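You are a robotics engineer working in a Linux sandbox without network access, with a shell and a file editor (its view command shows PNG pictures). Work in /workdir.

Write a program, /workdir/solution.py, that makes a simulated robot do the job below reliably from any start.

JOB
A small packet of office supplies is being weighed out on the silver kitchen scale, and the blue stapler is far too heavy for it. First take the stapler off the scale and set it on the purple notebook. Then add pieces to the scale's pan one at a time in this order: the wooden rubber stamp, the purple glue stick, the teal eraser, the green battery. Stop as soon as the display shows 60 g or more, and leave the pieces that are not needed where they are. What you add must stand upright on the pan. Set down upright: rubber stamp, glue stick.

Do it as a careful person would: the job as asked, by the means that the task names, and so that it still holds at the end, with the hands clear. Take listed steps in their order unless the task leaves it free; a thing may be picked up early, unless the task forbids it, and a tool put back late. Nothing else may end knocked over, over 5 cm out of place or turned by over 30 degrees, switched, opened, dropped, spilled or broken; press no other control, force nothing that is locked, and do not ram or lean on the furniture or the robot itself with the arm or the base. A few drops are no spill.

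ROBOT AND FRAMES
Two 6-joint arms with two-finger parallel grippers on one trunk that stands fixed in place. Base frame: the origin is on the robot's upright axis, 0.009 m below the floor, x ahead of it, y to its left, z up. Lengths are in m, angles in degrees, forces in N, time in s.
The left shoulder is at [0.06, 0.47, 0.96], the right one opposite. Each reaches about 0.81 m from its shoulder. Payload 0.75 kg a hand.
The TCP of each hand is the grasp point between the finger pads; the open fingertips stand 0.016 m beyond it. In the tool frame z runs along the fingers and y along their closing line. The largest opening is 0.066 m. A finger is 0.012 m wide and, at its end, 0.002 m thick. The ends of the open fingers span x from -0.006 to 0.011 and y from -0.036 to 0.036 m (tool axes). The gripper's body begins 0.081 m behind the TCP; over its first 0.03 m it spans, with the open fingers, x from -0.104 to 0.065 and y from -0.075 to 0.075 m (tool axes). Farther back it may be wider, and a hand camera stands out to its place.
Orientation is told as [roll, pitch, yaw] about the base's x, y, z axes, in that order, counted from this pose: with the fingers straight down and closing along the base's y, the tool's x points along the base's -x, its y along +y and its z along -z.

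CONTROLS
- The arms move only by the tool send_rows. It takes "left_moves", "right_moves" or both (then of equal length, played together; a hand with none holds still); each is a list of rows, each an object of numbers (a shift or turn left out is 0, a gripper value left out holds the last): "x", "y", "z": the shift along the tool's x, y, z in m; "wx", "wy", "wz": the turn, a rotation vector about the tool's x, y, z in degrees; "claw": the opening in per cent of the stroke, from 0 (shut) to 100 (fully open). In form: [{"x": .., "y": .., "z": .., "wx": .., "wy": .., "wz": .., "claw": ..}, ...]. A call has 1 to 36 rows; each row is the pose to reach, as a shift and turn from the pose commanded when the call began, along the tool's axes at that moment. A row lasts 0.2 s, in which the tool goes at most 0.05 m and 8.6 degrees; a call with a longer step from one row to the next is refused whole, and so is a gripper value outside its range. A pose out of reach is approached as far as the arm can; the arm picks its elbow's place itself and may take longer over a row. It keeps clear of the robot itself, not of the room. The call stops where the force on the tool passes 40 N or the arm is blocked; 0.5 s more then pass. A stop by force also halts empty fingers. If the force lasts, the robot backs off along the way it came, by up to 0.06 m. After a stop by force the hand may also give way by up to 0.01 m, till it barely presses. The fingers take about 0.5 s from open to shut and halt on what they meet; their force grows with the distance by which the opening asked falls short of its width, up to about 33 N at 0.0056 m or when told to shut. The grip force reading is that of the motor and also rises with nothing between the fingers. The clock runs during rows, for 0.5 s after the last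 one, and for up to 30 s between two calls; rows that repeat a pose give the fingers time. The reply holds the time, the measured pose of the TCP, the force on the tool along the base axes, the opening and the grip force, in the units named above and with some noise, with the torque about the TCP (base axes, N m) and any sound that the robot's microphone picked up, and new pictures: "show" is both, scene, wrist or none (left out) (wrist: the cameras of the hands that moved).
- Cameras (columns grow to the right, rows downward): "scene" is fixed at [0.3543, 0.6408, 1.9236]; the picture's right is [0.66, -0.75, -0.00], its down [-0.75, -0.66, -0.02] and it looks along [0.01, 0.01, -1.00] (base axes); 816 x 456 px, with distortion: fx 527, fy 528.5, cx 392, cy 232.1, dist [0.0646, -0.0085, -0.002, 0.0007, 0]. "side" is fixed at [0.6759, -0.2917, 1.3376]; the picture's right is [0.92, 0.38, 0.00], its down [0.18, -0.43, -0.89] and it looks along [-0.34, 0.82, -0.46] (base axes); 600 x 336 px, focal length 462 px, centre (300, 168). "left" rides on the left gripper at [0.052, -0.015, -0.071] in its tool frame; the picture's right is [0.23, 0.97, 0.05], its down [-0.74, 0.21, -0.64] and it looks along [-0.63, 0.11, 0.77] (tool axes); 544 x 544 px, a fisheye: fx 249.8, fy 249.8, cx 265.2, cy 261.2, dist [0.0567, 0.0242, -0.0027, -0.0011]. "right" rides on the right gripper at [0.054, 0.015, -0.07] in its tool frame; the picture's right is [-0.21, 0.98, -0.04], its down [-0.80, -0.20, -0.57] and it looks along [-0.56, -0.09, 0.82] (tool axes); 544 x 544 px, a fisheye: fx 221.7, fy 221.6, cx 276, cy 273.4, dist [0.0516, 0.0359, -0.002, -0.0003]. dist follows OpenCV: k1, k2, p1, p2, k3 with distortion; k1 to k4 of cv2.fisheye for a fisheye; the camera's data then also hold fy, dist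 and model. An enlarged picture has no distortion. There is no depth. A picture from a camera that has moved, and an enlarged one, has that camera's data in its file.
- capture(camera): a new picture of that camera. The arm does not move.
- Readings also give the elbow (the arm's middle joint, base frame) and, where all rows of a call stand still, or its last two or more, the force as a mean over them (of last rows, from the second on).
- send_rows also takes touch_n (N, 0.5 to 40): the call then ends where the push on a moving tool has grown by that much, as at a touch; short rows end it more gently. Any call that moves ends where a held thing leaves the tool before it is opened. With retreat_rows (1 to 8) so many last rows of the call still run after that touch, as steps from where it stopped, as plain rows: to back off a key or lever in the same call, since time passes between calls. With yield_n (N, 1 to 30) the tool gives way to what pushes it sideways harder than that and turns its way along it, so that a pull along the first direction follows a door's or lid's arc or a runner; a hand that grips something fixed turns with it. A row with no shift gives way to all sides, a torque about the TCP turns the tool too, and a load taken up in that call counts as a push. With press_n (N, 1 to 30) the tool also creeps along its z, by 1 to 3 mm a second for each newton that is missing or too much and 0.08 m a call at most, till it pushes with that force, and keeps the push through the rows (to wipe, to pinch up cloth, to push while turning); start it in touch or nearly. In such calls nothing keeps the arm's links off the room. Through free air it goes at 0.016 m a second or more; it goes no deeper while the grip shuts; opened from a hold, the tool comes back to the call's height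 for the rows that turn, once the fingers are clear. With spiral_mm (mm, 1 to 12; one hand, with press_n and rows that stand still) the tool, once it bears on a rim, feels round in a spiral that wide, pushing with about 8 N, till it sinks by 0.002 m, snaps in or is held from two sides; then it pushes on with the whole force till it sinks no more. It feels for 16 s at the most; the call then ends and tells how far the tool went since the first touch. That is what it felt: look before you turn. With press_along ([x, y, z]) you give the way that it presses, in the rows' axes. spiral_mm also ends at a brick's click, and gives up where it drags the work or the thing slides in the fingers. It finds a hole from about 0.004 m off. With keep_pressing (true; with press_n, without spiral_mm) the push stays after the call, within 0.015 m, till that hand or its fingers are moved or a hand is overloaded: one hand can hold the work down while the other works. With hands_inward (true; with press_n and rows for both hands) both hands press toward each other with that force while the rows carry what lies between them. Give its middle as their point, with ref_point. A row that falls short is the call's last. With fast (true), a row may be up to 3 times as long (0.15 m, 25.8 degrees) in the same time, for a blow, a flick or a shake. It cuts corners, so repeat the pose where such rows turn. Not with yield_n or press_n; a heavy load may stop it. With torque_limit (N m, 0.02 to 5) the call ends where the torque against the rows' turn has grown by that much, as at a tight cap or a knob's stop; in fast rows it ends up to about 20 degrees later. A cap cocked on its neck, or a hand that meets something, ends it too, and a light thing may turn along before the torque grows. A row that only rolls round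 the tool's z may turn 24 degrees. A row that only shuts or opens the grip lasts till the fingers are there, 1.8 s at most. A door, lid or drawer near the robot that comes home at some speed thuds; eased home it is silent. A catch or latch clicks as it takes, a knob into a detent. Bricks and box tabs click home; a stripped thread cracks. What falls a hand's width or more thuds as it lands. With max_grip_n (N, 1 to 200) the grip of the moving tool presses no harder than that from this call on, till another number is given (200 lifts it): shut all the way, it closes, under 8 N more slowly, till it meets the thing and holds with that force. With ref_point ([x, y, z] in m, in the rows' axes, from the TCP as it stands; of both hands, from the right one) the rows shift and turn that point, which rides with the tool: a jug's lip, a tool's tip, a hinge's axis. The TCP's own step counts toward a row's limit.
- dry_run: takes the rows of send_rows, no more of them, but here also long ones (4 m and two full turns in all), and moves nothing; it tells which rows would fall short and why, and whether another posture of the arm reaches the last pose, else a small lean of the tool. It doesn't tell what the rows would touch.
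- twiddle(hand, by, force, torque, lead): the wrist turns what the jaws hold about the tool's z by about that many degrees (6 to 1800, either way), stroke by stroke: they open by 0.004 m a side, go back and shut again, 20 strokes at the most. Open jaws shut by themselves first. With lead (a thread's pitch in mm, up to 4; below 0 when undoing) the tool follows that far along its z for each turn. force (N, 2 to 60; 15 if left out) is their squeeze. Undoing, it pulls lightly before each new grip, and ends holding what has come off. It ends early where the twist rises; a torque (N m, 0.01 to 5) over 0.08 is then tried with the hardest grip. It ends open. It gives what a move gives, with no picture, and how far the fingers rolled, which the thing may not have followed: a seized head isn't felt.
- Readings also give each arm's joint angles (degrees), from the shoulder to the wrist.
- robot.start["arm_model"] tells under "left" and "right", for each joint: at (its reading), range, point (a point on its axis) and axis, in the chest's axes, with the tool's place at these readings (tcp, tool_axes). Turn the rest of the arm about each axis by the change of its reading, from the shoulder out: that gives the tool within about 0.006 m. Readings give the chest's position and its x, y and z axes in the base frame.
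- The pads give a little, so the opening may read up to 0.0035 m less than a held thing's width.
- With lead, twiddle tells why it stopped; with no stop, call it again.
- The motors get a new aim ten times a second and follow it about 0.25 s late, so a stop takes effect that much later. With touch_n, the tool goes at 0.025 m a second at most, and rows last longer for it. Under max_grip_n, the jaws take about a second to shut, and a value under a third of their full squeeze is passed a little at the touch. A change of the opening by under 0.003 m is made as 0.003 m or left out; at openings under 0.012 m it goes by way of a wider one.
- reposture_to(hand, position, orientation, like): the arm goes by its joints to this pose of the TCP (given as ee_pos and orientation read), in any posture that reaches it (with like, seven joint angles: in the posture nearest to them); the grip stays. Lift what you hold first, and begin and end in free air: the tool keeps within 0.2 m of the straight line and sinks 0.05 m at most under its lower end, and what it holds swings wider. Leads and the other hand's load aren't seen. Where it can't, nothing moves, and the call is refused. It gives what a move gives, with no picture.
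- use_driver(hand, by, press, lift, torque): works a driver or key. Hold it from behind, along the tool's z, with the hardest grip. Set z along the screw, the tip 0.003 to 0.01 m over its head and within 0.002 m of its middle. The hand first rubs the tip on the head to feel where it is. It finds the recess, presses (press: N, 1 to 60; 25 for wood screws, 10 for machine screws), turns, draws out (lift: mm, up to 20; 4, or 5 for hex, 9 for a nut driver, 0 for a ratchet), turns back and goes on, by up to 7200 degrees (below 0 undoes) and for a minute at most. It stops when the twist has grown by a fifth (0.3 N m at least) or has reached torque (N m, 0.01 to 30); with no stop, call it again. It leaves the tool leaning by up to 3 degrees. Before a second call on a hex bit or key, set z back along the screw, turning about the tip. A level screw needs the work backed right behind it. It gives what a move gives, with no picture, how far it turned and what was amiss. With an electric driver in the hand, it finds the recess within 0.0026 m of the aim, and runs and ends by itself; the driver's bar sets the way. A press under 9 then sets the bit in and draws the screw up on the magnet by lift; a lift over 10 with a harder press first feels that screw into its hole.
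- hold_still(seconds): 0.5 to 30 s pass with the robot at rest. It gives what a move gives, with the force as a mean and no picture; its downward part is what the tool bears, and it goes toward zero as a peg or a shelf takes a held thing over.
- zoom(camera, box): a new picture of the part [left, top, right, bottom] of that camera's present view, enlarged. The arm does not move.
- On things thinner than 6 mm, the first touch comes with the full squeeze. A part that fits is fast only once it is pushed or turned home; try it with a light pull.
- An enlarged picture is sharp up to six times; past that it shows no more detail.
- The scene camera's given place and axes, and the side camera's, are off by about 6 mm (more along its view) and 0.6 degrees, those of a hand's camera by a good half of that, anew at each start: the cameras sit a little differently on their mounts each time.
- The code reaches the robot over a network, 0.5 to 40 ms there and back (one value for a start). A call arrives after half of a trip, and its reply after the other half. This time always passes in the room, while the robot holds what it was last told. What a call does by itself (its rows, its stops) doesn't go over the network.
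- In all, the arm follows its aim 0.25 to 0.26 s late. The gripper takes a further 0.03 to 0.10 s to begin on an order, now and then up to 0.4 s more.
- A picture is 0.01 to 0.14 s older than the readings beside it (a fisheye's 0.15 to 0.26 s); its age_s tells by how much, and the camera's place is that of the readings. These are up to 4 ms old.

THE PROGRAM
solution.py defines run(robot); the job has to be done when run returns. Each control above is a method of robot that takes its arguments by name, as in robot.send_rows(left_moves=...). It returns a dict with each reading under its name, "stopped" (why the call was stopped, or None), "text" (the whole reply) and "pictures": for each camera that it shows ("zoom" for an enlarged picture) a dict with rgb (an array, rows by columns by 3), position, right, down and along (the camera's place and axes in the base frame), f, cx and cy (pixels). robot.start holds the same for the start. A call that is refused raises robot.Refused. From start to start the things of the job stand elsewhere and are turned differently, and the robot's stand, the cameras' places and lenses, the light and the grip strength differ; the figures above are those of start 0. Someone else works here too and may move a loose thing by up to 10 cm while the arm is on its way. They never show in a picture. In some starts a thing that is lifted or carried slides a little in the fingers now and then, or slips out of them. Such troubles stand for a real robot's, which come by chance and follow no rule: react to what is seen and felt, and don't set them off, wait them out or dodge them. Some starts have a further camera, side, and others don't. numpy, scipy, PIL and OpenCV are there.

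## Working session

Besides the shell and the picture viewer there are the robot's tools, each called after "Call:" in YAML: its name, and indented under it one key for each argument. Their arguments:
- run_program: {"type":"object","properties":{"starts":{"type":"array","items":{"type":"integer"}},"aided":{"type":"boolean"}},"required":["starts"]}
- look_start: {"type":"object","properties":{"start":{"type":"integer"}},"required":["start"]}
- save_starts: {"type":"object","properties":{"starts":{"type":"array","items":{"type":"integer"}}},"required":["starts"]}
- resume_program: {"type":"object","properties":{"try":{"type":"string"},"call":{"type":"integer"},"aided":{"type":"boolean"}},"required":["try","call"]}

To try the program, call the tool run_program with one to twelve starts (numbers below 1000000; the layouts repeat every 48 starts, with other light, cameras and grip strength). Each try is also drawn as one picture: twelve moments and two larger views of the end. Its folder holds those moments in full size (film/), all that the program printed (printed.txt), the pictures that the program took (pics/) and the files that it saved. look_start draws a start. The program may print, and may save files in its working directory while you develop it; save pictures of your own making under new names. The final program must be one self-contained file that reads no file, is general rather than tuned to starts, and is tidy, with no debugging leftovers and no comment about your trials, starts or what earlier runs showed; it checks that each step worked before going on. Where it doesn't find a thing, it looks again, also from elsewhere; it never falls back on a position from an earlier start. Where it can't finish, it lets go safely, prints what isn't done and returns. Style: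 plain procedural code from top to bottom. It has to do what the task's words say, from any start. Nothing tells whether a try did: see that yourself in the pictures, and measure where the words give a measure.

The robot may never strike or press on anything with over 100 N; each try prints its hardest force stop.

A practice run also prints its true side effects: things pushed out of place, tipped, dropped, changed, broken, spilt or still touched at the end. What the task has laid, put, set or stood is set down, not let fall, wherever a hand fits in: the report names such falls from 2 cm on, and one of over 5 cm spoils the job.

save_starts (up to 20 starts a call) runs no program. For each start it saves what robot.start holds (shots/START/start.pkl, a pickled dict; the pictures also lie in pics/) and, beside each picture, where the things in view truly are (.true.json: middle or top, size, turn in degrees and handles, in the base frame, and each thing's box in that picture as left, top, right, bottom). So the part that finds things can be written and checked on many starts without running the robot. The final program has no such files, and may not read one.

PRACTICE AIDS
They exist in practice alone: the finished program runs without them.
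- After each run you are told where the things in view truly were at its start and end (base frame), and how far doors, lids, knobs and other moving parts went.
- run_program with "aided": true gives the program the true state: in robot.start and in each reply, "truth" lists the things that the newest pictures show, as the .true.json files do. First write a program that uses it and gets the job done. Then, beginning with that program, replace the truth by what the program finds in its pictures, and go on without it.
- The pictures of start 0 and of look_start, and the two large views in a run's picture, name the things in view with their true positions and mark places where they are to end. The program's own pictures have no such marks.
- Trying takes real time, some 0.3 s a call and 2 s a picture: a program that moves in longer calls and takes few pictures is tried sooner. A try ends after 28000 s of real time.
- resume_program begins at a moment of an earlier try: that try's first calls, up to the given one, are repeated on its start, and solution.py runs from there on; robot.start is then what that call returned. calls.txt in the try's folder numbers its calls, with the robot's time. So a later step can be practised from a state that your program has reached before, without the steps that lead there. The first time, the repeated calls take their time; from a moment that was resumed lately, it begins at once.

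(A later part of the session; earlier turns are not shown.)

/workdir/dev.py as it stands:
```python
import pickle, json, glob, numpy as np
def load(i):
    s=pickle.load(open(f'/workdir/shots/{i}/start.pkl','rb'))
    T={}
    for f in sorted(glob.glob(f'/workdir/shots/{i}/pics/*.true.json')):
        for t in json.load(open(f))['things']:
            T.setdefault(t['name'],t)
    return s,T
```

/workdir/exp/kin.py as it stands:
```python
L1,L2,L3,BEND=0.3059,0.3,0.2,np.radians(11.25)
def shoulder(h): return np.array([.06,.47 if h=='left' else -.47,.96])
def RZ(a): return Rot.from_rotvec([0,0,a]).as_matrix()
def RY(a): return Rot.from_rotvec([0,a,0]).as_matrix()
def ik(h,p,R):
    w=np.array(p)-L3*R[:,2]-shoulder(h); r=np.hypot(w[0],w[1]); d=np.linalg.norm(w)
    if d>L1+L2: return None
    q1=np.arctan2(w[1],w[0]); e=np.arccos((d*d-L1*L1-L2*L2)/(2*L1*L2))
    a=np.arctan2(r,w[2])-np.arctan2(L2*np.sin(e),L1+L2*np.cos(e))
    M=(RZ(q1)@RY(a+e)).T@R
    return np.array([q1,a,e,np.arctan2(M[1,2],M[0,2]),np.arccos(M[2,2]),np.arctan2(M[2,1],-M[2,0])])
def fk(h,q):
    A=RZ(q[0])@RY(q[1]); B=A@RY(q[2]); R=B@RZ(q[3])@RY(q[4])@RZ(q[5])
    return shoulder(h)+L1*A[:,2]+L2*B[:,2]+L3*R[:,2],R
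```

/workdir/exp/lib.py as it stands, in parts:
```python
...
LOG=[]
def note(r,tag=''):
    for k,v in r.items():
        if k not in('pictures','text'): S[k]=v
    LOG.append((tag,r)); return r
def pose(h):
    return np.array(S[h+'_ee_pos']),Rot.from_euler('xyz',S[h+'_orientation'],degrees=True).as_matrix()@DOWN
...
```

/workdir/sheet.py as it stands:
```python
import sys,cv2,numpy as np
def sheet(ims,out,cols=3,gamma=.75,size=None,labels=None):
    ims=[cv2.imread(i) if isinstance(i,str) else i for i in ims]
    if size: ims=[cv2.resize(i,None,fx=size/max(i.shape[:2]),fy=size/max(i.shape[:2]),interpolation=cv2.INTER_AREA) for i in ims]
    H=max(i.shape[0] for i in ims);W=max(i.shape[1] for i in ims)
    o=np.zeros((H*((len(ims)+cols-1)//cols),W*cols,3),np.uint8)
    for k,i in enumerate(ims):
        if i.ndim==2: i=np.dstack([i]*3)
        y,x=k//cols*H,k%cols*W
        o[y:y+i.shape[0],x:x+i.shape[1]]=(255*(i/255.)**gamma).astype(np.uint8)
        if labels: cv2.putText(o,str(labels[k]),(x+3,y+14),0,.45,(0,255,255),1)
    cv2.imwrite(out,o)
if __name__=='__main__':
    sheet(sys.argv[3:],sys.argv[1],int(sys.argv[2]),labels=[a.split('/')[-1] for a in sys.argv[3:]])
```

View /workdir/tmp/a.png

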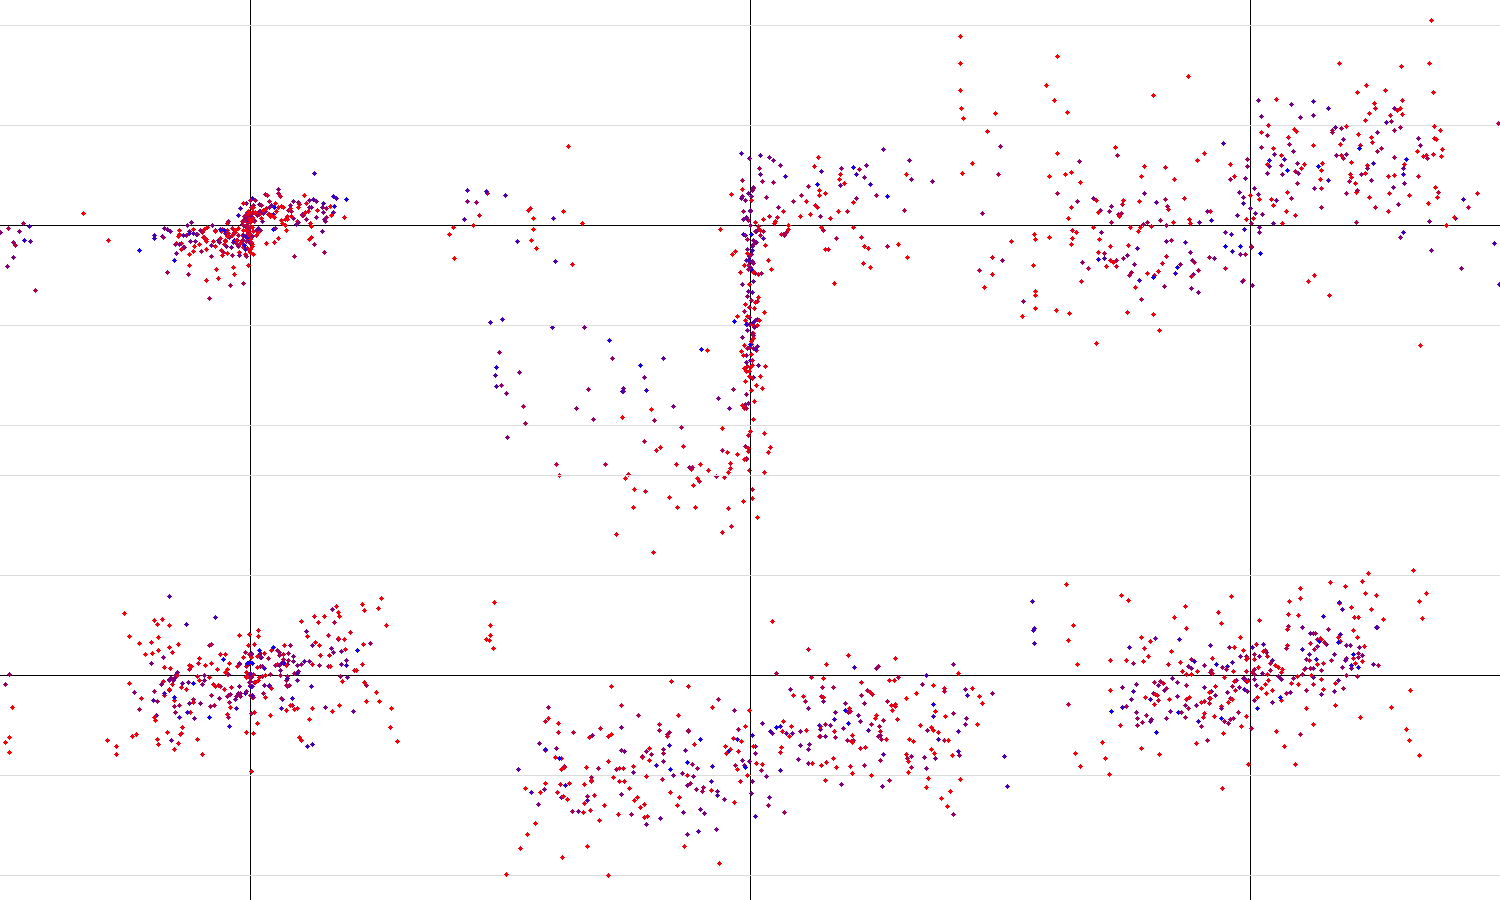

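```bash
cd /workdir; sed -n 9,14p runs/006_start10/printed.txt; sed -n 38,46p runs/006_start10/printed.txt | cut -c1-90; cat > an2.py <<'E'
exec(open('exp/lib.py').read()); exec(open('exp/kin.py').read())
np.set_printoptions(precision=2,suppress=True,linewidth=200)
D=pickle.load(open('tmp/D.pkl','rb'))
def jac(h,q):
    p,R=fk(h,q); J=[]
    for j in range(6):
        p2,R2=fk(h,q+np.eye(6)[j]*1e-5); J.append(np.r_[p2-p,Rot.from_matrix(R2@R.T).as_rotvec()]/1e-5)
    return np.array(J)
img=np.full((900,1500,3),255,np.uint8)
keys=sorted({(d[0],d[1]) for d in D}); rng=np.random.default_rng(0); col={k:tuple(int(x) for x in rng.integers(0,220,3)) for k in keys}
tau=np.array([jac(d[1],np.radians(d[5]))@d[8] for d in D]); e=np.array([d[3] for d in D])
for j in range(6):
    x0,y0=j%3*500,j//3*450
    cv2.line(img,(x0,y0+225),(x0+500,y0+225),(0,0,0));cv2.line(img,(x0+250,y0),(x0+250,y0+450),(0,0,0))
    for d,t in zip(D,tau):
        cv2.circle(img,(int(x0+250+70*d[3][j]),int(y0+225-t[j]*[100,35,70,200,200,200][j])),2,col[d[0],d[1]],-1)
cv2.imwrite('tmp/a.png',img)
for k in keys:
    m=np.array([(d[0],d[1])==k for d in D]); print(k,*[np.polyfit(e[m,j],tau[m,j],1) for j in range(6)])
E
python an2.py
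```

```text
jig stapler left 19.2 [-0.3  1.8 -6.6] [12.5, -14.9, 3.8] None
jig stapler left 20.4 [-2.1 -1.5 -0.6] [-24.9, 28.7, -3.0] None
jig stapler left 21.5 [  2.2   3.  -18.9] [-22.2, 27.3, -1.9] stopped in row 3 (left hand): the force on the tool passed its limit at 40 N (the readings are from after the stop); the commanded pose is now the measured one
jig stapler left 22.6 [  2.3   3.7 -19.6] [-24.2, 28.0, -2.2] None
up left 23.7 [  5.7  -0.2 -19.1] [-9.6, 10.3, -0.7] None
over notebook left 26.1 [  6.2  -3.4 -16.1] [15.6, -10.7, -2.5] None
jig glue stick left 56.7 [  5.3   0.3 -18.3] [-18.2, 31.8, -4.4] None
jig glue stick left 57.9 [  5.2   0.8 -29.7] [12.9, -25.1, 2.8] None
jig glue stick left 59.1 [  7.6   3.8 -37.9] [-15.2, 28.9, -3.3] stopped in row 3 (left ha
jig glue stick left 60.2 [  8.5   4.  -33.9] [-18.0, 32.9, -4.6] None
jig glue stick left 61.3 [ 11.2   2.9 -32.8] [7.4, -11.1, 6.7] None
jig glue stick left 62.5 [  9.7   5.7 -53.1] [-16.1, 29.8, -1.7] stopped in row 3 (left ha
jig glue stick left 63.6 [  7.9   4.1 -51.4] [-15.1, 26.7, -1.1] None
jig glue stick left 65.0 [  8.9  10.6 -74.7] [-10.7, 19.6, -1.0] stopped in row 3 (left ha
up left 66.2 [ 12.3   3.4 -69.1] [-5.2, 8.2, 1.1] None
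('runs/006_start1/log.pkl', 'left') [-1.55  0.01] [-0.93  0.36] [-6.35  2.39] [-0.07  0.02] [2.29 2.  ] [0.02 0.01]
('runs/006_start1/log.pkl', 'right') [-1.12 -0.24] [-0.23  0.44] [-4.87  4.33] [-0.06  0.  ] [2.11 2.88] [ 0.02 -0.01]
('runs/006_start10/log.pkl', 'right') [0.06 0.13] [0.38 0.71] [-5.2   2.74] [0.02 0.02] [2.77 1.74] [0.01 0.01]
('runs/006_start2/log.pkl', 'left') [-0.1   0.02] [-0.59  0.15] [-4.23  1.01] [-0.01 -0.04] [2.44 2.11] [ 0.03 -0.  ]
('runs/006_start2/log.pkl', 'right') [1.99 0.01] [0.19 0.94] [-3.13  1.74] [-0.15 -0.04] [0.56 0.46] [-0.01 -0.  ]
('runs/006_start4/log.pkl', 'left') [-1.71  0.18] [0.28 0.96] [-6.95  1.05] [0.   0.03] [4.16 1.64] [-0.07  0.  ]
('runs/006_start7/log.pkl', 'left') [-1.54 -0.02] [-0.08  0.63] [-8.25  1.84] [0.05 0.02] [6.04 3.4 ] [-0.06  0.  ]
('runs/006_start8/log.pkl', 'left') [-1.24  0.23] [-0.69  0.39] [-4.16  3.23] [-0.12  0.01] [0.85 1.59] [ 0.01 -0.  ]
('runs/006_start8/log.pkl', 'right') [1.23 0.  ] [0.53 1.2 ] [-3.69  1.14] [0.07 0.02] [2.29 1.63] [-0.01  0.01]
```

View /workdir/tmp/a.png

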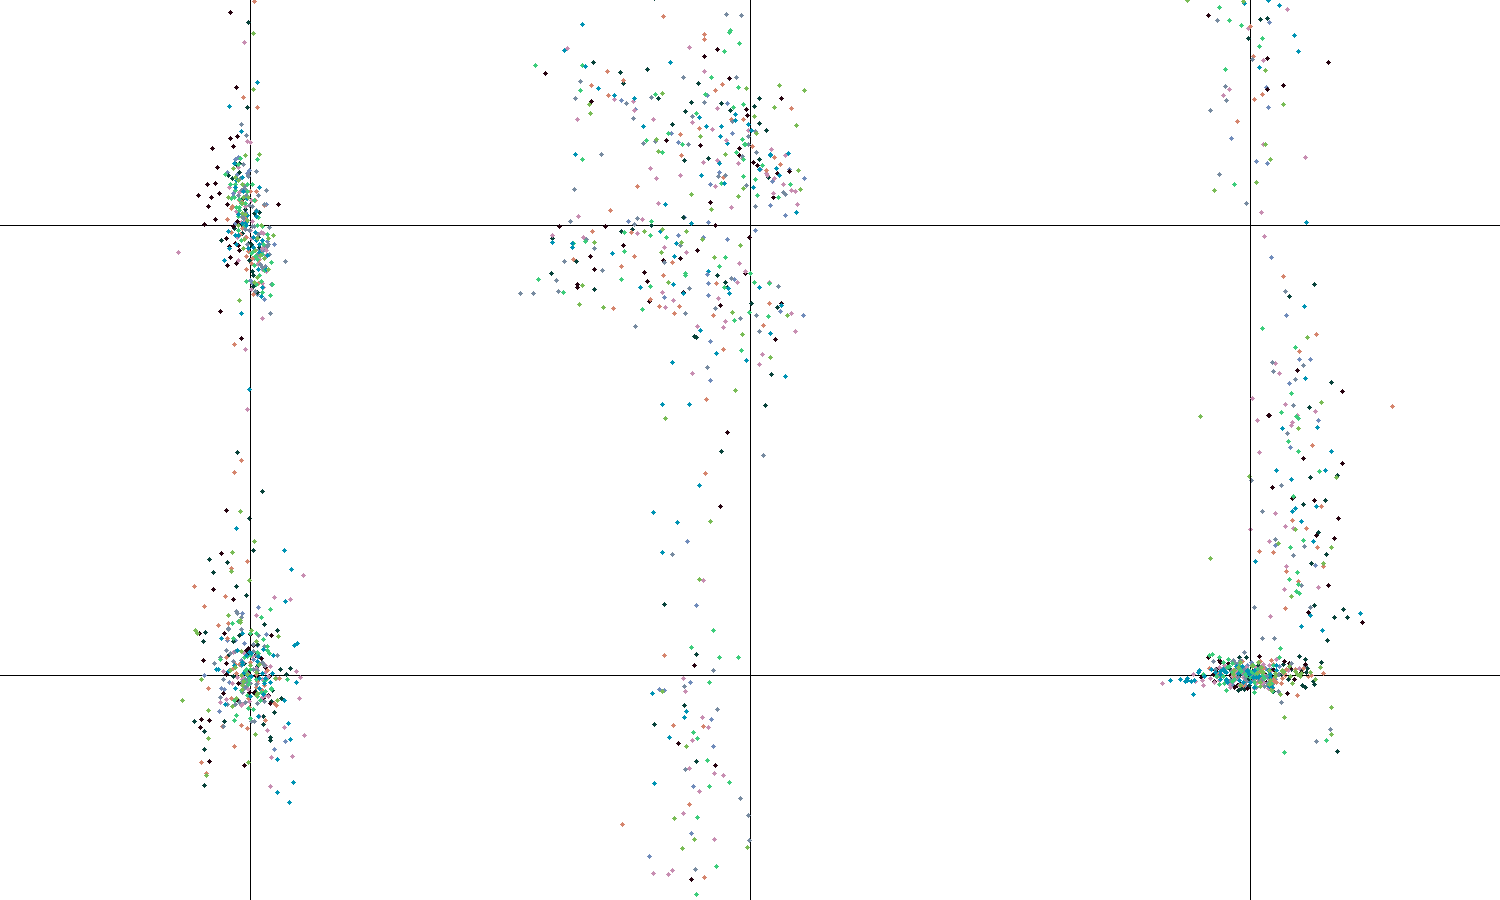

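```bash
cd /workdir; sed -i 's/J.append(np.r_\[p2-p,Rot.from_matrix(R2@R.T).as_rotvec()\]\/1e-5)/J.append(np.r_[p2-p-L3*(R2-R)[:,2],Rot.from_matrix(R2@R.T).as_rotvec()*(j>2)]\/1e-5)/' an2.py; python an2.py; python -c "
import cv2; cv2.imwrite('tmp/a.png',cv2.resize(cv2.imread('tmp/a.png'),None,fx=.7,fy=.7,interpolation=cv2.INTER_AREA))"
```

```text
('runs/006_start1/log.pkl', 'left') [-1.52  0.03] [-2.41 -0.34] [-3.32  1.51] [-0.13  0.01] [-1.05 -0.99] [0.02 0.01]
('runs/006_start1/log.pkl', 'right') [-1.51 -0.08] [-2.28 -1.8 ] [-1.91  1.58] [-0.1  -0.01] [-0.5  -0.56] [ 0.02 -0.01]
('runs/006_start10/log.pkl', 'right') [-0.71 -0.22] [-2.05 -1.22] [-1.56  0.94] [-0.12 -0.  ] [-0.56 -0.41] [0.01 0.01]
('runs/006_start2/log.pkl', 'left') [-0.49 -0.05] [-2.16 -1.15] [-1.8  0.5] [-0.1   0.02] [-0.64 -0.49] [ 0.03 -0.  ]
('runs/006_start2/log.pkl', 'right') [-0.63 -0.08] [-2.43 -1.57] [-1.52  1.  ] [-0.1  -0.02] [-0.49 -0.49] [-0.01 -0.  ]
('runs/006_start4/log.pkl', 'left') [-1.6   0.17] [-2.2  -1.73] [-2.79  0.72] [-0.2  -0.02] [-0.76 -0.36] [-0.07  0.  ]
('runs/006_start7/log.pkl', 'left') [-1.4  -0.02] [-2.16 -1.45] [-3.78  1.  ] [-0.24  0.03] [-0.93 -0.51] [-0.06  0.  ]
('runs/006_start8/log.pkl', 'left') [-1.07  0.06] [-2.18 -1.35] [-1.92  1.48] [-0.08  0.01] [-0.48 -0.57] [ 0.01 -0.  ]
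('runs/006_start8/log.pkl', 'right') [-1.04 -0.04] [-2.12 -0.67] [-1.46  0.63] [-0.17 -0.03] [-0.5  -0.41] [-0.01  0.01]
```

View /workdir/tmp/a.png

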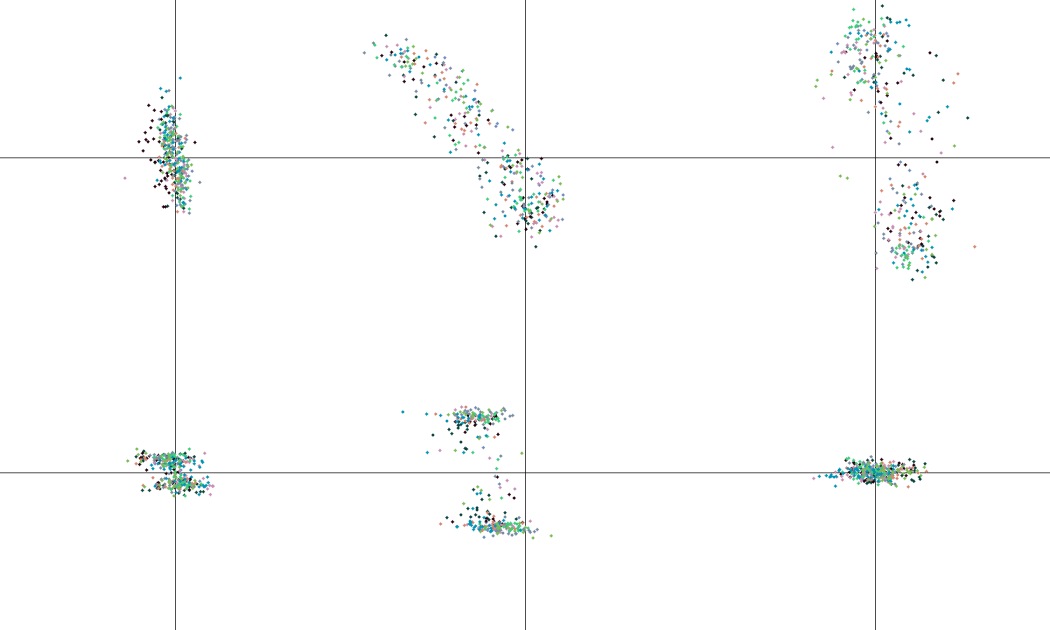

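```bash
cd /workdir; cat > an3.py <<'E'
exec(open('exp/lib.py').read()); exec(open('exp/kin.py').read())
import glob
from scipy.optimize import least_squares
np.set_printoptions(precision=2,suppress=True,linewidth=200)
wr=lambda a:(a+np.pi)%(2*np.pi)-np.pi
for f in sorted(glob.glob('runs/006_*/log.pkl')):
    L=pickle.load(open(f,'rb'))
    for h in('left','right'):
        note(L[0][1]); p0,R0=pose(h); seq=[]; prev=ik(h,p0,R0)
        for tag,r in L:
            if 'cmd' in r and r['cmd'][0]==h:
                if r['stopped']: break
                note(r); q=ik(h,*pose(h)); seq.append((r['cmd'][1],r['cmd'][2],q,wr(q-prev),tag)); prev=q
        LOG.clear()
        if len(seq)<15: continue
        def res(x,show=False):
            dR=Rot.from_rotvec(x[3:6],degrees=True).as_matrix(); out=[]
            for p,R,q,dq,tag in seq:
                if 'over' in tag or 'park' in tag: continue
                qc=ik(h,p0+x[:3]/1000+dR@(p-p0),dR@R); e=np.degrees(wr(qc-q))
                r=(L1*np.sin(q[1])+L2*np.sin(q[1]+q[2]))/.6
                m=np.sign(dq)*x[6:12]; m[1]=np.sign(dq[1])*(x[7]+x[12]*(r-.9))+x[13]*r; m[2]+=x[14]
                out.append((e-m)*(np.abs(np.degrees(dq))>.4))
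            return np.array(out) if show else np.ravel(out)
        s=least_squares(res,np.zeros(15),loss='soft_l1',f_scale=.1); o=res(s.x,1)
        print(f[9:17],h,s.x[:6],'start ori',L[0][1][h+'_orientation'],s.x[6:],np.sqrt((o**2).sum(0)/(o!=0).sum(0)))
E
python an3.py
```

```text
start1/l left [ 1.18 -1.28  7.93 -0.29 -0.36 -0.04] start ori [0.5, 0.5, 0.0] [ 0.12  1.31  0.47  0.16  0.22  0.14  1.49 -1.44 -0.36] [0.08 0.   0.2  0.17 0.17 0.22]
start1/l right [ 0.6   1.09  8.54  0.18 -0.34  0.15] start ori [-0.6, 0.6, 0.1] [ 0.13  0.76  0.49  0.16  0.28  0.04 -3.72 -1.15 -0.36] [0.06 0.73 0.38 0.23 0.22 0.18]
start10/ right [-3.11  0.73 11.19  0.82 -0.42  0.31] start ori [-0.5, 0.3, 0.0] [ 0.15  1.2   0.38  0.13  0.22  0.17  1.02 -2.18 -0.09] [0.1  0.27 0.44 0.15 0.27 0.25]
start2/l left [-0.8   0.28  6.93 -0.23 -0.08  0.02] start ori [0.5, 0.5, 0.0] [ 0.14  1.29  0.47  0.1   0.35  0.23  1.67 -1.71 -0.31] [0.07 0.34 0.27 0.2  0.19 0.22]
start2/l right [-0.53 -0.35  8.91  0.41 -0.22  0.17] start ori [-0.5, 0.5, 0.1] [ 0.12  1.28  0.34  0.12  0.22  0.15  1.5  -1.88 -0.18] [0.08 0.15 0.37 0.23 0.25 0.19]
start4/l left [-0.11 -0.32  3.92 -0.   -0.39 -0.08] start ori [0.1, 0.4, -0.1] [ 0.19  1.31  0.45  0.1   0.34  0.19  0.82 -2.   -0.25] [0.1  0.19 0.26 0.14 0.23 0.15]
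start7/l left [ 0.53 -0.01  3.71 -0.14 -0.18  0.04] start ori [0.1, 0.6, 0.0] [ 0.19  1.23  0.49  0.15  0.23  0.23  0.86 -1.71 -0.31] [0.08 0.14 0.21 0.19 0.2  0.19]
start8/l left [ 0.3   0.08  7.27 -0.06 -0.   -0.11] start ori [0.7, 0.5, 0.0] [ 0.12  1.19  0.4   0.09  0.28  0.19  0.4  -1.68 -0.13] [0.09 0.2  0.49 0.2  0.27 0.25]
start8/l right [-1.12 -1.5   8.55  0.26 -0.01  0.15] start ori [-0.5, 0.5, 0.2] [ 0.16  1.29  0.58  0.11  0.35  0.25  0.87 -2.02  0.17] [0.07 0.51 0.53 0.2  0.35 0.24]
```

```bash
cd /workdir; cat > an4.py <<'E'
import pickle,glob,numpy as np,cv2
from sheet import sheet
ims=[];lab=[]
for f in sorted(glob.glob('runs/006_*/log.pkl')):
    for tag,r in pickle.load(open(f,'rb')):
        if tag.startswith('side'): ims.append(r['pictures']['zoom']['rgb'][...,::-1]); lab.append(f[9:17]+tag)
o=np.argsort([l[8:] for l in lab],kind='stable')[::-1][:15]
sheet([ims[i] for i in o],'tmp/a.png',3,.6,labels=[lab[i] for i in o])
E
python an4.py
```

```text
(no output)
```

View /workdir/tmp/a.png

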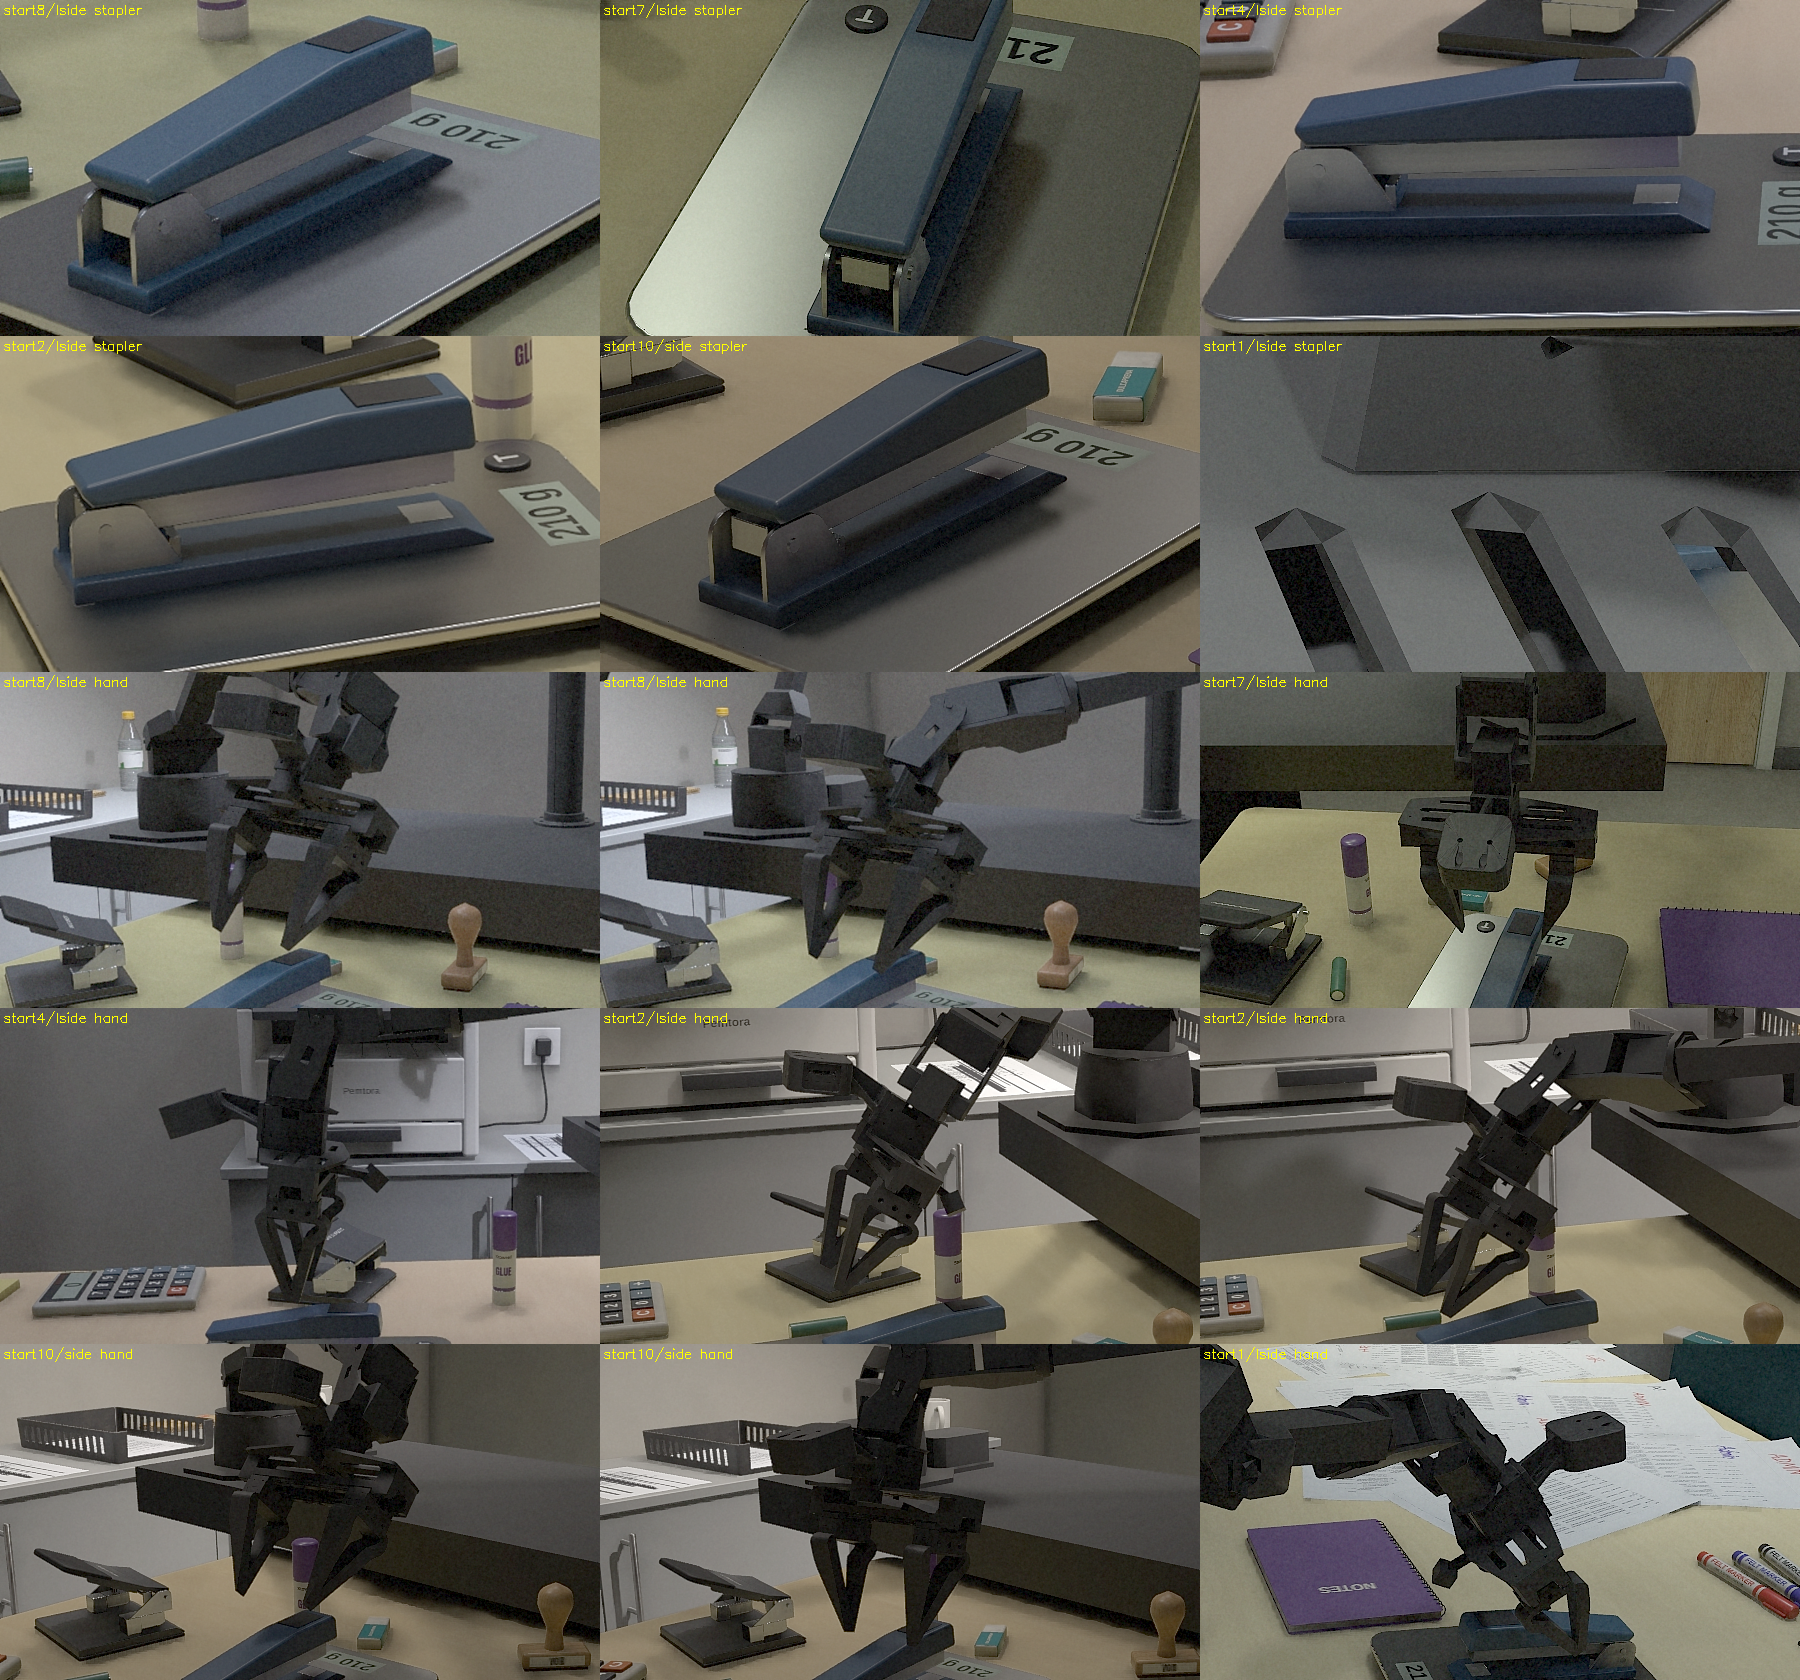

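```bash
cd /workdir; mkdir -p src; cat > src/10_geom.py <<'E'
import cv2
import numpy as np
from scipy import ndimage
from scipy.spatial import ConvexHull
from scipy.spatial.transform import Rotation

# ---------------------------------------------------------------- poses

UP = np.array([0.0, 0.0, 1.0])


def shift(x=0.0, y=0.0, z=0.0):
    pose = np.eye(4)
    pose[:3, 3] = x, y, z
    return pose


def turn(axis, degrees):
    i, j = {"x": (1, 2), "y": (2, 0), "z": (0, 1)}[axis]
    c, s = np.cos(np.radians(degrees)), np.sin(np.radians(degrees))
    pose = np.eye(4)
    pose[i, i], pose[i, j], pose[j, i], pose[j, j] = c, -s, s, c
    return pose


def frame(axes, origin):
    pose = np.eye(4)
    pose[:3, :3], pose[:3, 3] = axes, origin
    return pose


def inverse(pose):
    return frame(pose[:3, :3].T, -pose[:3, :3].T @ pose[:3, 3])


def apply(pose, points):
    return np.asarray(points) @ pose[:3, :3].T + pose[:3, 3]


def unit(vectors):
    return vectors / (np.linalg.norm(vectors, axis=-1, keepdims=True) + 1e-12)


def nudge(step, pivot):
    """The motion that turns by step[3:] (radians) about pivot and shifts by step[:3]."""
    axes = Rotation.from_rotvec(step[3:]).as_matrix()
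    return frame(axes, pivot + step[:3] - axes @ pivot)


def difference(a, b):
    """The shift and the turn (radians) that lead from pose a to pose b."""
    return np.r_[b[:3, 3] - a[:3, 3], Rotation.from_matrix(b[:3, :3] @ a[:3, :3].T).as_rotvec()]


def between(a, b, share):
    return nudge(share * difference(a, b), a[:3, 3]) @ a


def wrap(degrees):
    return (degrees + 180.0) % 360.0 - 180.0


def bearing(vector):
    return np.degrees(np.arctan2(vector[1], vector[0]))


def tilt(pose):
    return np.degrees(np.arccos(np.clip(pose[2, 2], -1, 1)))


E
cat > src/20_shapes.py <<'E'
# ---------------------------------------------------------------- shapes
# A shape is a list of convex parts. Sizes are given in mm from the middle of the foot.


def part(colour, points):
    points = np.asarray(points, float) / 1000
    hull = ConvexHull(points)
    points = points[hull.vertices]
    middle = (points.min(0) + points.max(0)) / 2
    return {"colour": colour, "points": points, "planes": np.unique(hull.equations.round(6), axis=0),
            "middle": middle, "radius": np.linalg.norm(points - middle, axis=1).max()}


def slab(colour, length, width, low, high, corner=0.5, x=0, y=0):
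    arc = np.radians([0, 30, 60, 90] if corner > 1 else [45])
    return part(colour, [(x + i * (length / 2 - corner + corner * np.cos(a)),
                          y + j * (width / 2 - corner + corner * np.sin(a)), z)
                         for i in (-1, 1) for j in (-1, 1) for a in arc for z in (low, high)])


def lathe(colour, profile, x=0, y=0):
    return part(colour, [(x + r * np.cos(a), y + r * np.sin(a), z)
                         for r, z in profile for a in np.radians(np.arange(0, 360, 22.5))])


def prism(colour, width, profile):
    return part(colour, [(i * width / 2, y, z) for y, z in profile for i in (-1, 1)])


SHAPES = {
    "scale": [slab("steel", 170, 220, 10, 18, 19),
              slab("display", 58, 26, 18, 18.4, y=-86),
              lathe("black", [(9, 18), (9, 20)], x=55, y=-86)],
    "notebook": [slab("purple", 148, 210, 12, 13, 4), slab(None, 146, 208, 0, 12)],
    "stapler": [prism("blue", 30, [(-69, 38), (-69, 50), (-65, 55), (-15, 53), (66, 41), (70, 35), (69, 32)]),
                prism("blue", 38, [(-75, 2), (-75, 4), (-62, 10), (75, 10), (75, 2)]),
                prism(None, 20, [(-62, 25), (-62, 38), (66, 32), (66, 19)]),
                prism(None, 29, [(35, 10), (55, 31), (73, 31), (74, 10)]),
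                slab(None, 34, 144, 0, 2)],
    "stamp": [lathe("wood", [(7.5, 36), (12.5, 50), (15, 58), (15.3, 63), (13, 71), (7, 76), (1, 78)]),
              lathe("wood", [(8.5, 17), (7.3, 36)]),
              slab("wood", 62, 32, 4, 17, 3),
              slab(None, 58, 28, 0, 4)],
    "glue stick": [lathe("purple", [(12.2, 58), (12.2, 93), (10.5, 96), (5, 97)]),
                   lathe("white", [(12, 0), (12, 58)])],
    "eraser": [slab("teal", 39, 22.5, 0, 12, x=-10), slab("white", 62, 21.5, 0, 11.5)],
    "battery": [lathe("green", [(7.2, 0), (7.2, 49.5)])],
}


E
cat > src/30_camera.py <<'E'
# ---------------------------------------------------------------- cameras


def make_view(picture):
    """A picture with its camera's pose and its colours as brightness and two ratios, in logs."""
    view = dict(picture)
    axes = np.array([picture["right"], picture["down"], picture["along"]]).T
    view["pose"] = frame(Rotation.from_matrix(axes).as_matrix(), picture["position"])
    logs = np.log(cv2.GaussianBlur(picture["rgb"].astype(np.float32), (0, 0), 0.7) + 8)
    view["colours"] = np.dstack([logs.mean(2), logs[..., 0] - logs[..., 1], logs[..., 2] - logs[..., 1]])
    return view


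def project(view, points):
    x, y, z = np.moveaxis(apply(inverse(view["pose"]), points), -1, 0)
    if view.get("model") == "fisheye":
        r = np.hypot(x, y) + 1e-12
        angle = np.minimum(np.arctan2(r, z), 1.7)
        gain = angle * np.polyval([*view["dist"][::-1], 1], angle ** 2) / r
        u, v = x * gain, y * gain
    else:
        k1, k2, p1, p2, k3 = view.get("dist", np.zeros(5))
        x, y = x / np.maximum(z, 1e-3), y / np.maximum(z, 1e-3)
        rr = np.minimum(x * x + y * y, 2.0)
        gain = np.polyval([k3, k2, k1, 1], rr)
        u = x * gain + 2 * p1 * x * y + p2 * (rr + 2 * x * x)
        v = y * gain + 2 * p2 * x * y + p1 * (rr + 2 * y * y)
    return np.stack([view["cx"] + view["f"] * u, view["cy"] + view.get("fy", view["f"]) * v], -1)


def in_picture(view, pixels, margin=2):
    rows, columns = view["rgb"].shape[:2]
    inside = ((pixels >= margin) & (pixels <= [columns - 1 - margin, rows - 1 - margin])).all(-1)
    if view.get("model") == "fisheye":
        inside &= np.linalg.norm(pixels - [view["cx"], view["cy"]], axis=-1) < 1.15 * view["f"] - margin
    return inside


def sample(image, pixels):
    pixels = np.asarray(pixels, np.float32)
    if pixels.ndim == 2:
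        return sample(image, pixels[None])[0]
    return cv2.remap(image, pixels, None, cv2.INTER_LINEAR, borderMode=cv2.BORDER_REPLICATE)


def first_hit(piece, eye, targets):
    """Where rays from the eye enter a convex part, as a share of the way to their targets."""
    rays = targets - eye
    hit = np.full(len(rays), np.inf)
    to_middle = piece["middle"] - eye
    near = to_middle @ to_middle - (unit(rays) @ to_middle) ** 2 < piece["radius"] ** 2
    if near.any():
        slope = rays[near] @ piece["planes"][:, :3].T + 1e-15
        share = -(piece["planes"][:, :3] @ eye + piece["planes"][:, 3]) / slope
        enter = np.where(slope < 0, share, -np.inf).max(1)
        leave = np.where(slope > 0, share, np.inf).min(1)
        hit[near] = np.where((enter < leave) & (enter > 0), enter, np.inf)
    return hit


def silhouette(piece, eye, spacing):
    """Points along a part's outline as the eye sees it, and the outward direction at each."""
    rays = piece["points"] - eye
    ahead = unit(unit(rays).mean(0))
    depth = rays @ ahead
    if depth.min() < 0.005:
        return np.zeros((0, 3)), np.zeros((0, 3))
    across = unit(np.cross(ahead, np.eye(3)[np.abs(ahead).argmin()]))
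    flat = np.stack([rays @ across, rays @ np.cross(ahead, across)], 1) / depth[:, None]
    ring = rays[cv2.convexHull(flat.astype(np.float32), returnPoints=False)[:, 0]]
    following = np.roll(ring, -1, 0)
    ends = np.r_[0, np.cumsum(np.linalg.norm(unit(following) - unit(ring), axis=1))]
    count = int(np.clip(ends[-1] / spacing, 16, 90))
    place = np.interp((np.arange(count) + 0.5) / count * ends[-1], ends, np.arange(len(ends)))
    edge = place.astype(int)
    outward = unit(np.cross(following, ring))
    return eye + ring[edge] + (following - ring)[edge] * (place - edge)[:, None], outward[edge]


def outline(view, bodies, screens=()):
    """The visible outline of bodies (pairs of shape and pose): points, outward directions, colours."""
    eye = view["pose"][:3, 3]
    parts = [(piece, pose) for shape, pose in bodies for piece in shape]
    points, outward, owner = [np.zeros((0, 3))], [np.zeros((0, 3))], []
    for index, (piece, pose) in enumerate(parts):
        if piece["colour"]:
            spots, normals = silhouette(piece, apply(inverse(pose), eye), 4 / view["f"])
            points.append(apply(pose, spots))
            outward.append(normals @ pose[:3, :3].T)
            owner += [index] * len(spots)
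    points, outward, owner = np.vstack(points), np.vstack(outward), np.array(owner, int)
    colours = np.array([parts[index][0]["colour"] for index in owner], object)
    beside = points + outward * np.linalg.norm(points - eye, axis=1, keepdims=True) * 1.5 / view["f"]
    keep = in_picture(view, project(view, points))
    for index, (piece, pose) in enumerate(parts + [(piece, pose) for shape, pose in screens for piece in shape]):
        back = inverse(pose)
        hit = first_hit(piece, apply(back, eye), apply(back, beside))
        keep &= (owner == index) | ~((hit < 0.995) | ((hit < 9) & (colours == piece["colour"])))
    return points[keep], outward[keep], colours[keep]


E
cat >> dev.py <<'E'
import cv2
from sheet import sheet
np.set_printoptions(precision=3,suppress=True,linewidth=200)
for _f in sorted(glob.glob('/workdir/src/*.py')): exec(compile(open(_f).read(),_f,'exec'))
NAMES={'kitchen scale':'scale','notebook':'notebook','stapler':'stapler','rubber stamp':'stamp','glue stick':'glue stick','eraser':'eraser','battery':'battery'}
def true_poses(T):
    out={}
    for k,n in NAMES.items():
        if k not in T: continue
        t=T[k]; P=shift(*t['centre'][:2],t['foot_top_z'][0])@turn('z',t['yaw'])
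        if n=='battery': P=shift(*t['centre'])@turn('z',t['yaw'])@turn('x',90)@shift(z=-.025)
        if n=='notebook': P=P@shift(x=.0035)
        out[n]=P
    return out
def draw(view,bodies,screens=(),img=None,col=(0,255,255),k=1):
    if img is None: img=cv2.resize(np.ascontiguousarray(view['rgb'][...,::-1]),None,fx=k,fy=k,interpolation=cv2.INTER_CUBIC)
    P,N,C=outline(view,bodies,screens)
    for u in project(view,P): cv2.circle(img,tuple((((u+.5)*k-.5)*16).astype(int).tolist()),16,col,-1,cv2.LINE_AA,4)
    return img
E
cat > an5.py <<'E'
from dev import *
def back(v,uv,P,axis,val):
    d=v['pose'][:3,:3]@[(uv[0]-v['cx'])/v['f'],(uv[1]-v['cy'])/v['f'],1]; I=inverse(P); e=apply(I,v['pose'][:3,3]); d=I[:3,:3]@d
    return 1000*(e+d*(val-e[axis])/d[axis])
L=pickle.load(open('runs/006_start4/log.pkl','rb')); TP=true_poses(load(4)[1])
v=make_view([r for t,r in L if t=='side stapler'][0]['pictures']['zoom'])
for uv in [(85,237),(85,213),(478,211),(512,226),(512,233)]: print('base',back(v,uv,TP['stapler'],0,-.019).round(1))
for uv in [(95,130),(100,141),(112,121),(290,92),(372,82),(480,82),(497,95),(494,136)]: print('cover',back(v,uv,TP['stapler'],0,-.015).round(1))
for uv in [(478,167),(170,172)]: print('mag',back(v,uv,TP['stapler'],0,-.01).round(1))
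ims=[]
for n in [2,4,7,8]:
    L=pickle.load(open(f'runs/006_start{n}/log.pkl','rb')); TP=true_poses(load(n)[1])
    for t,r in L:
        if t in('hover stapler','hover rubber stamp') and 'left' in r['pictures']:
            v=make_view(r['pictures']['left']); ims.append(draw(v,[(SHAPES[k],P) for k,P in TP.items()]))
sheet(ims,'tmp/a.png',4)
E
python an5.py
```

```text
base [-19.   73.7  -0.5]
base [-19.   73.    8.5]
base [-19.  -64.1   7. ]
base [-19.  -75.9   1.1]
base [-19.  -75.8  -1.6]
cover [-15.   68.   37.9]
cover [-15.   66.6  33.8]
cover [-15.   61.9  41.2]
cover [-15.   -0.1  51. ]
cover [-15.  -28.6  54.2]
cover [-15.  -66.   53.7]
cover [-15.  -71.8  48.8]
cover [-15.  -70.3  33.6]
mag [-10.  -64.   20.1]
mag [-10.   44.3  19.9]
```

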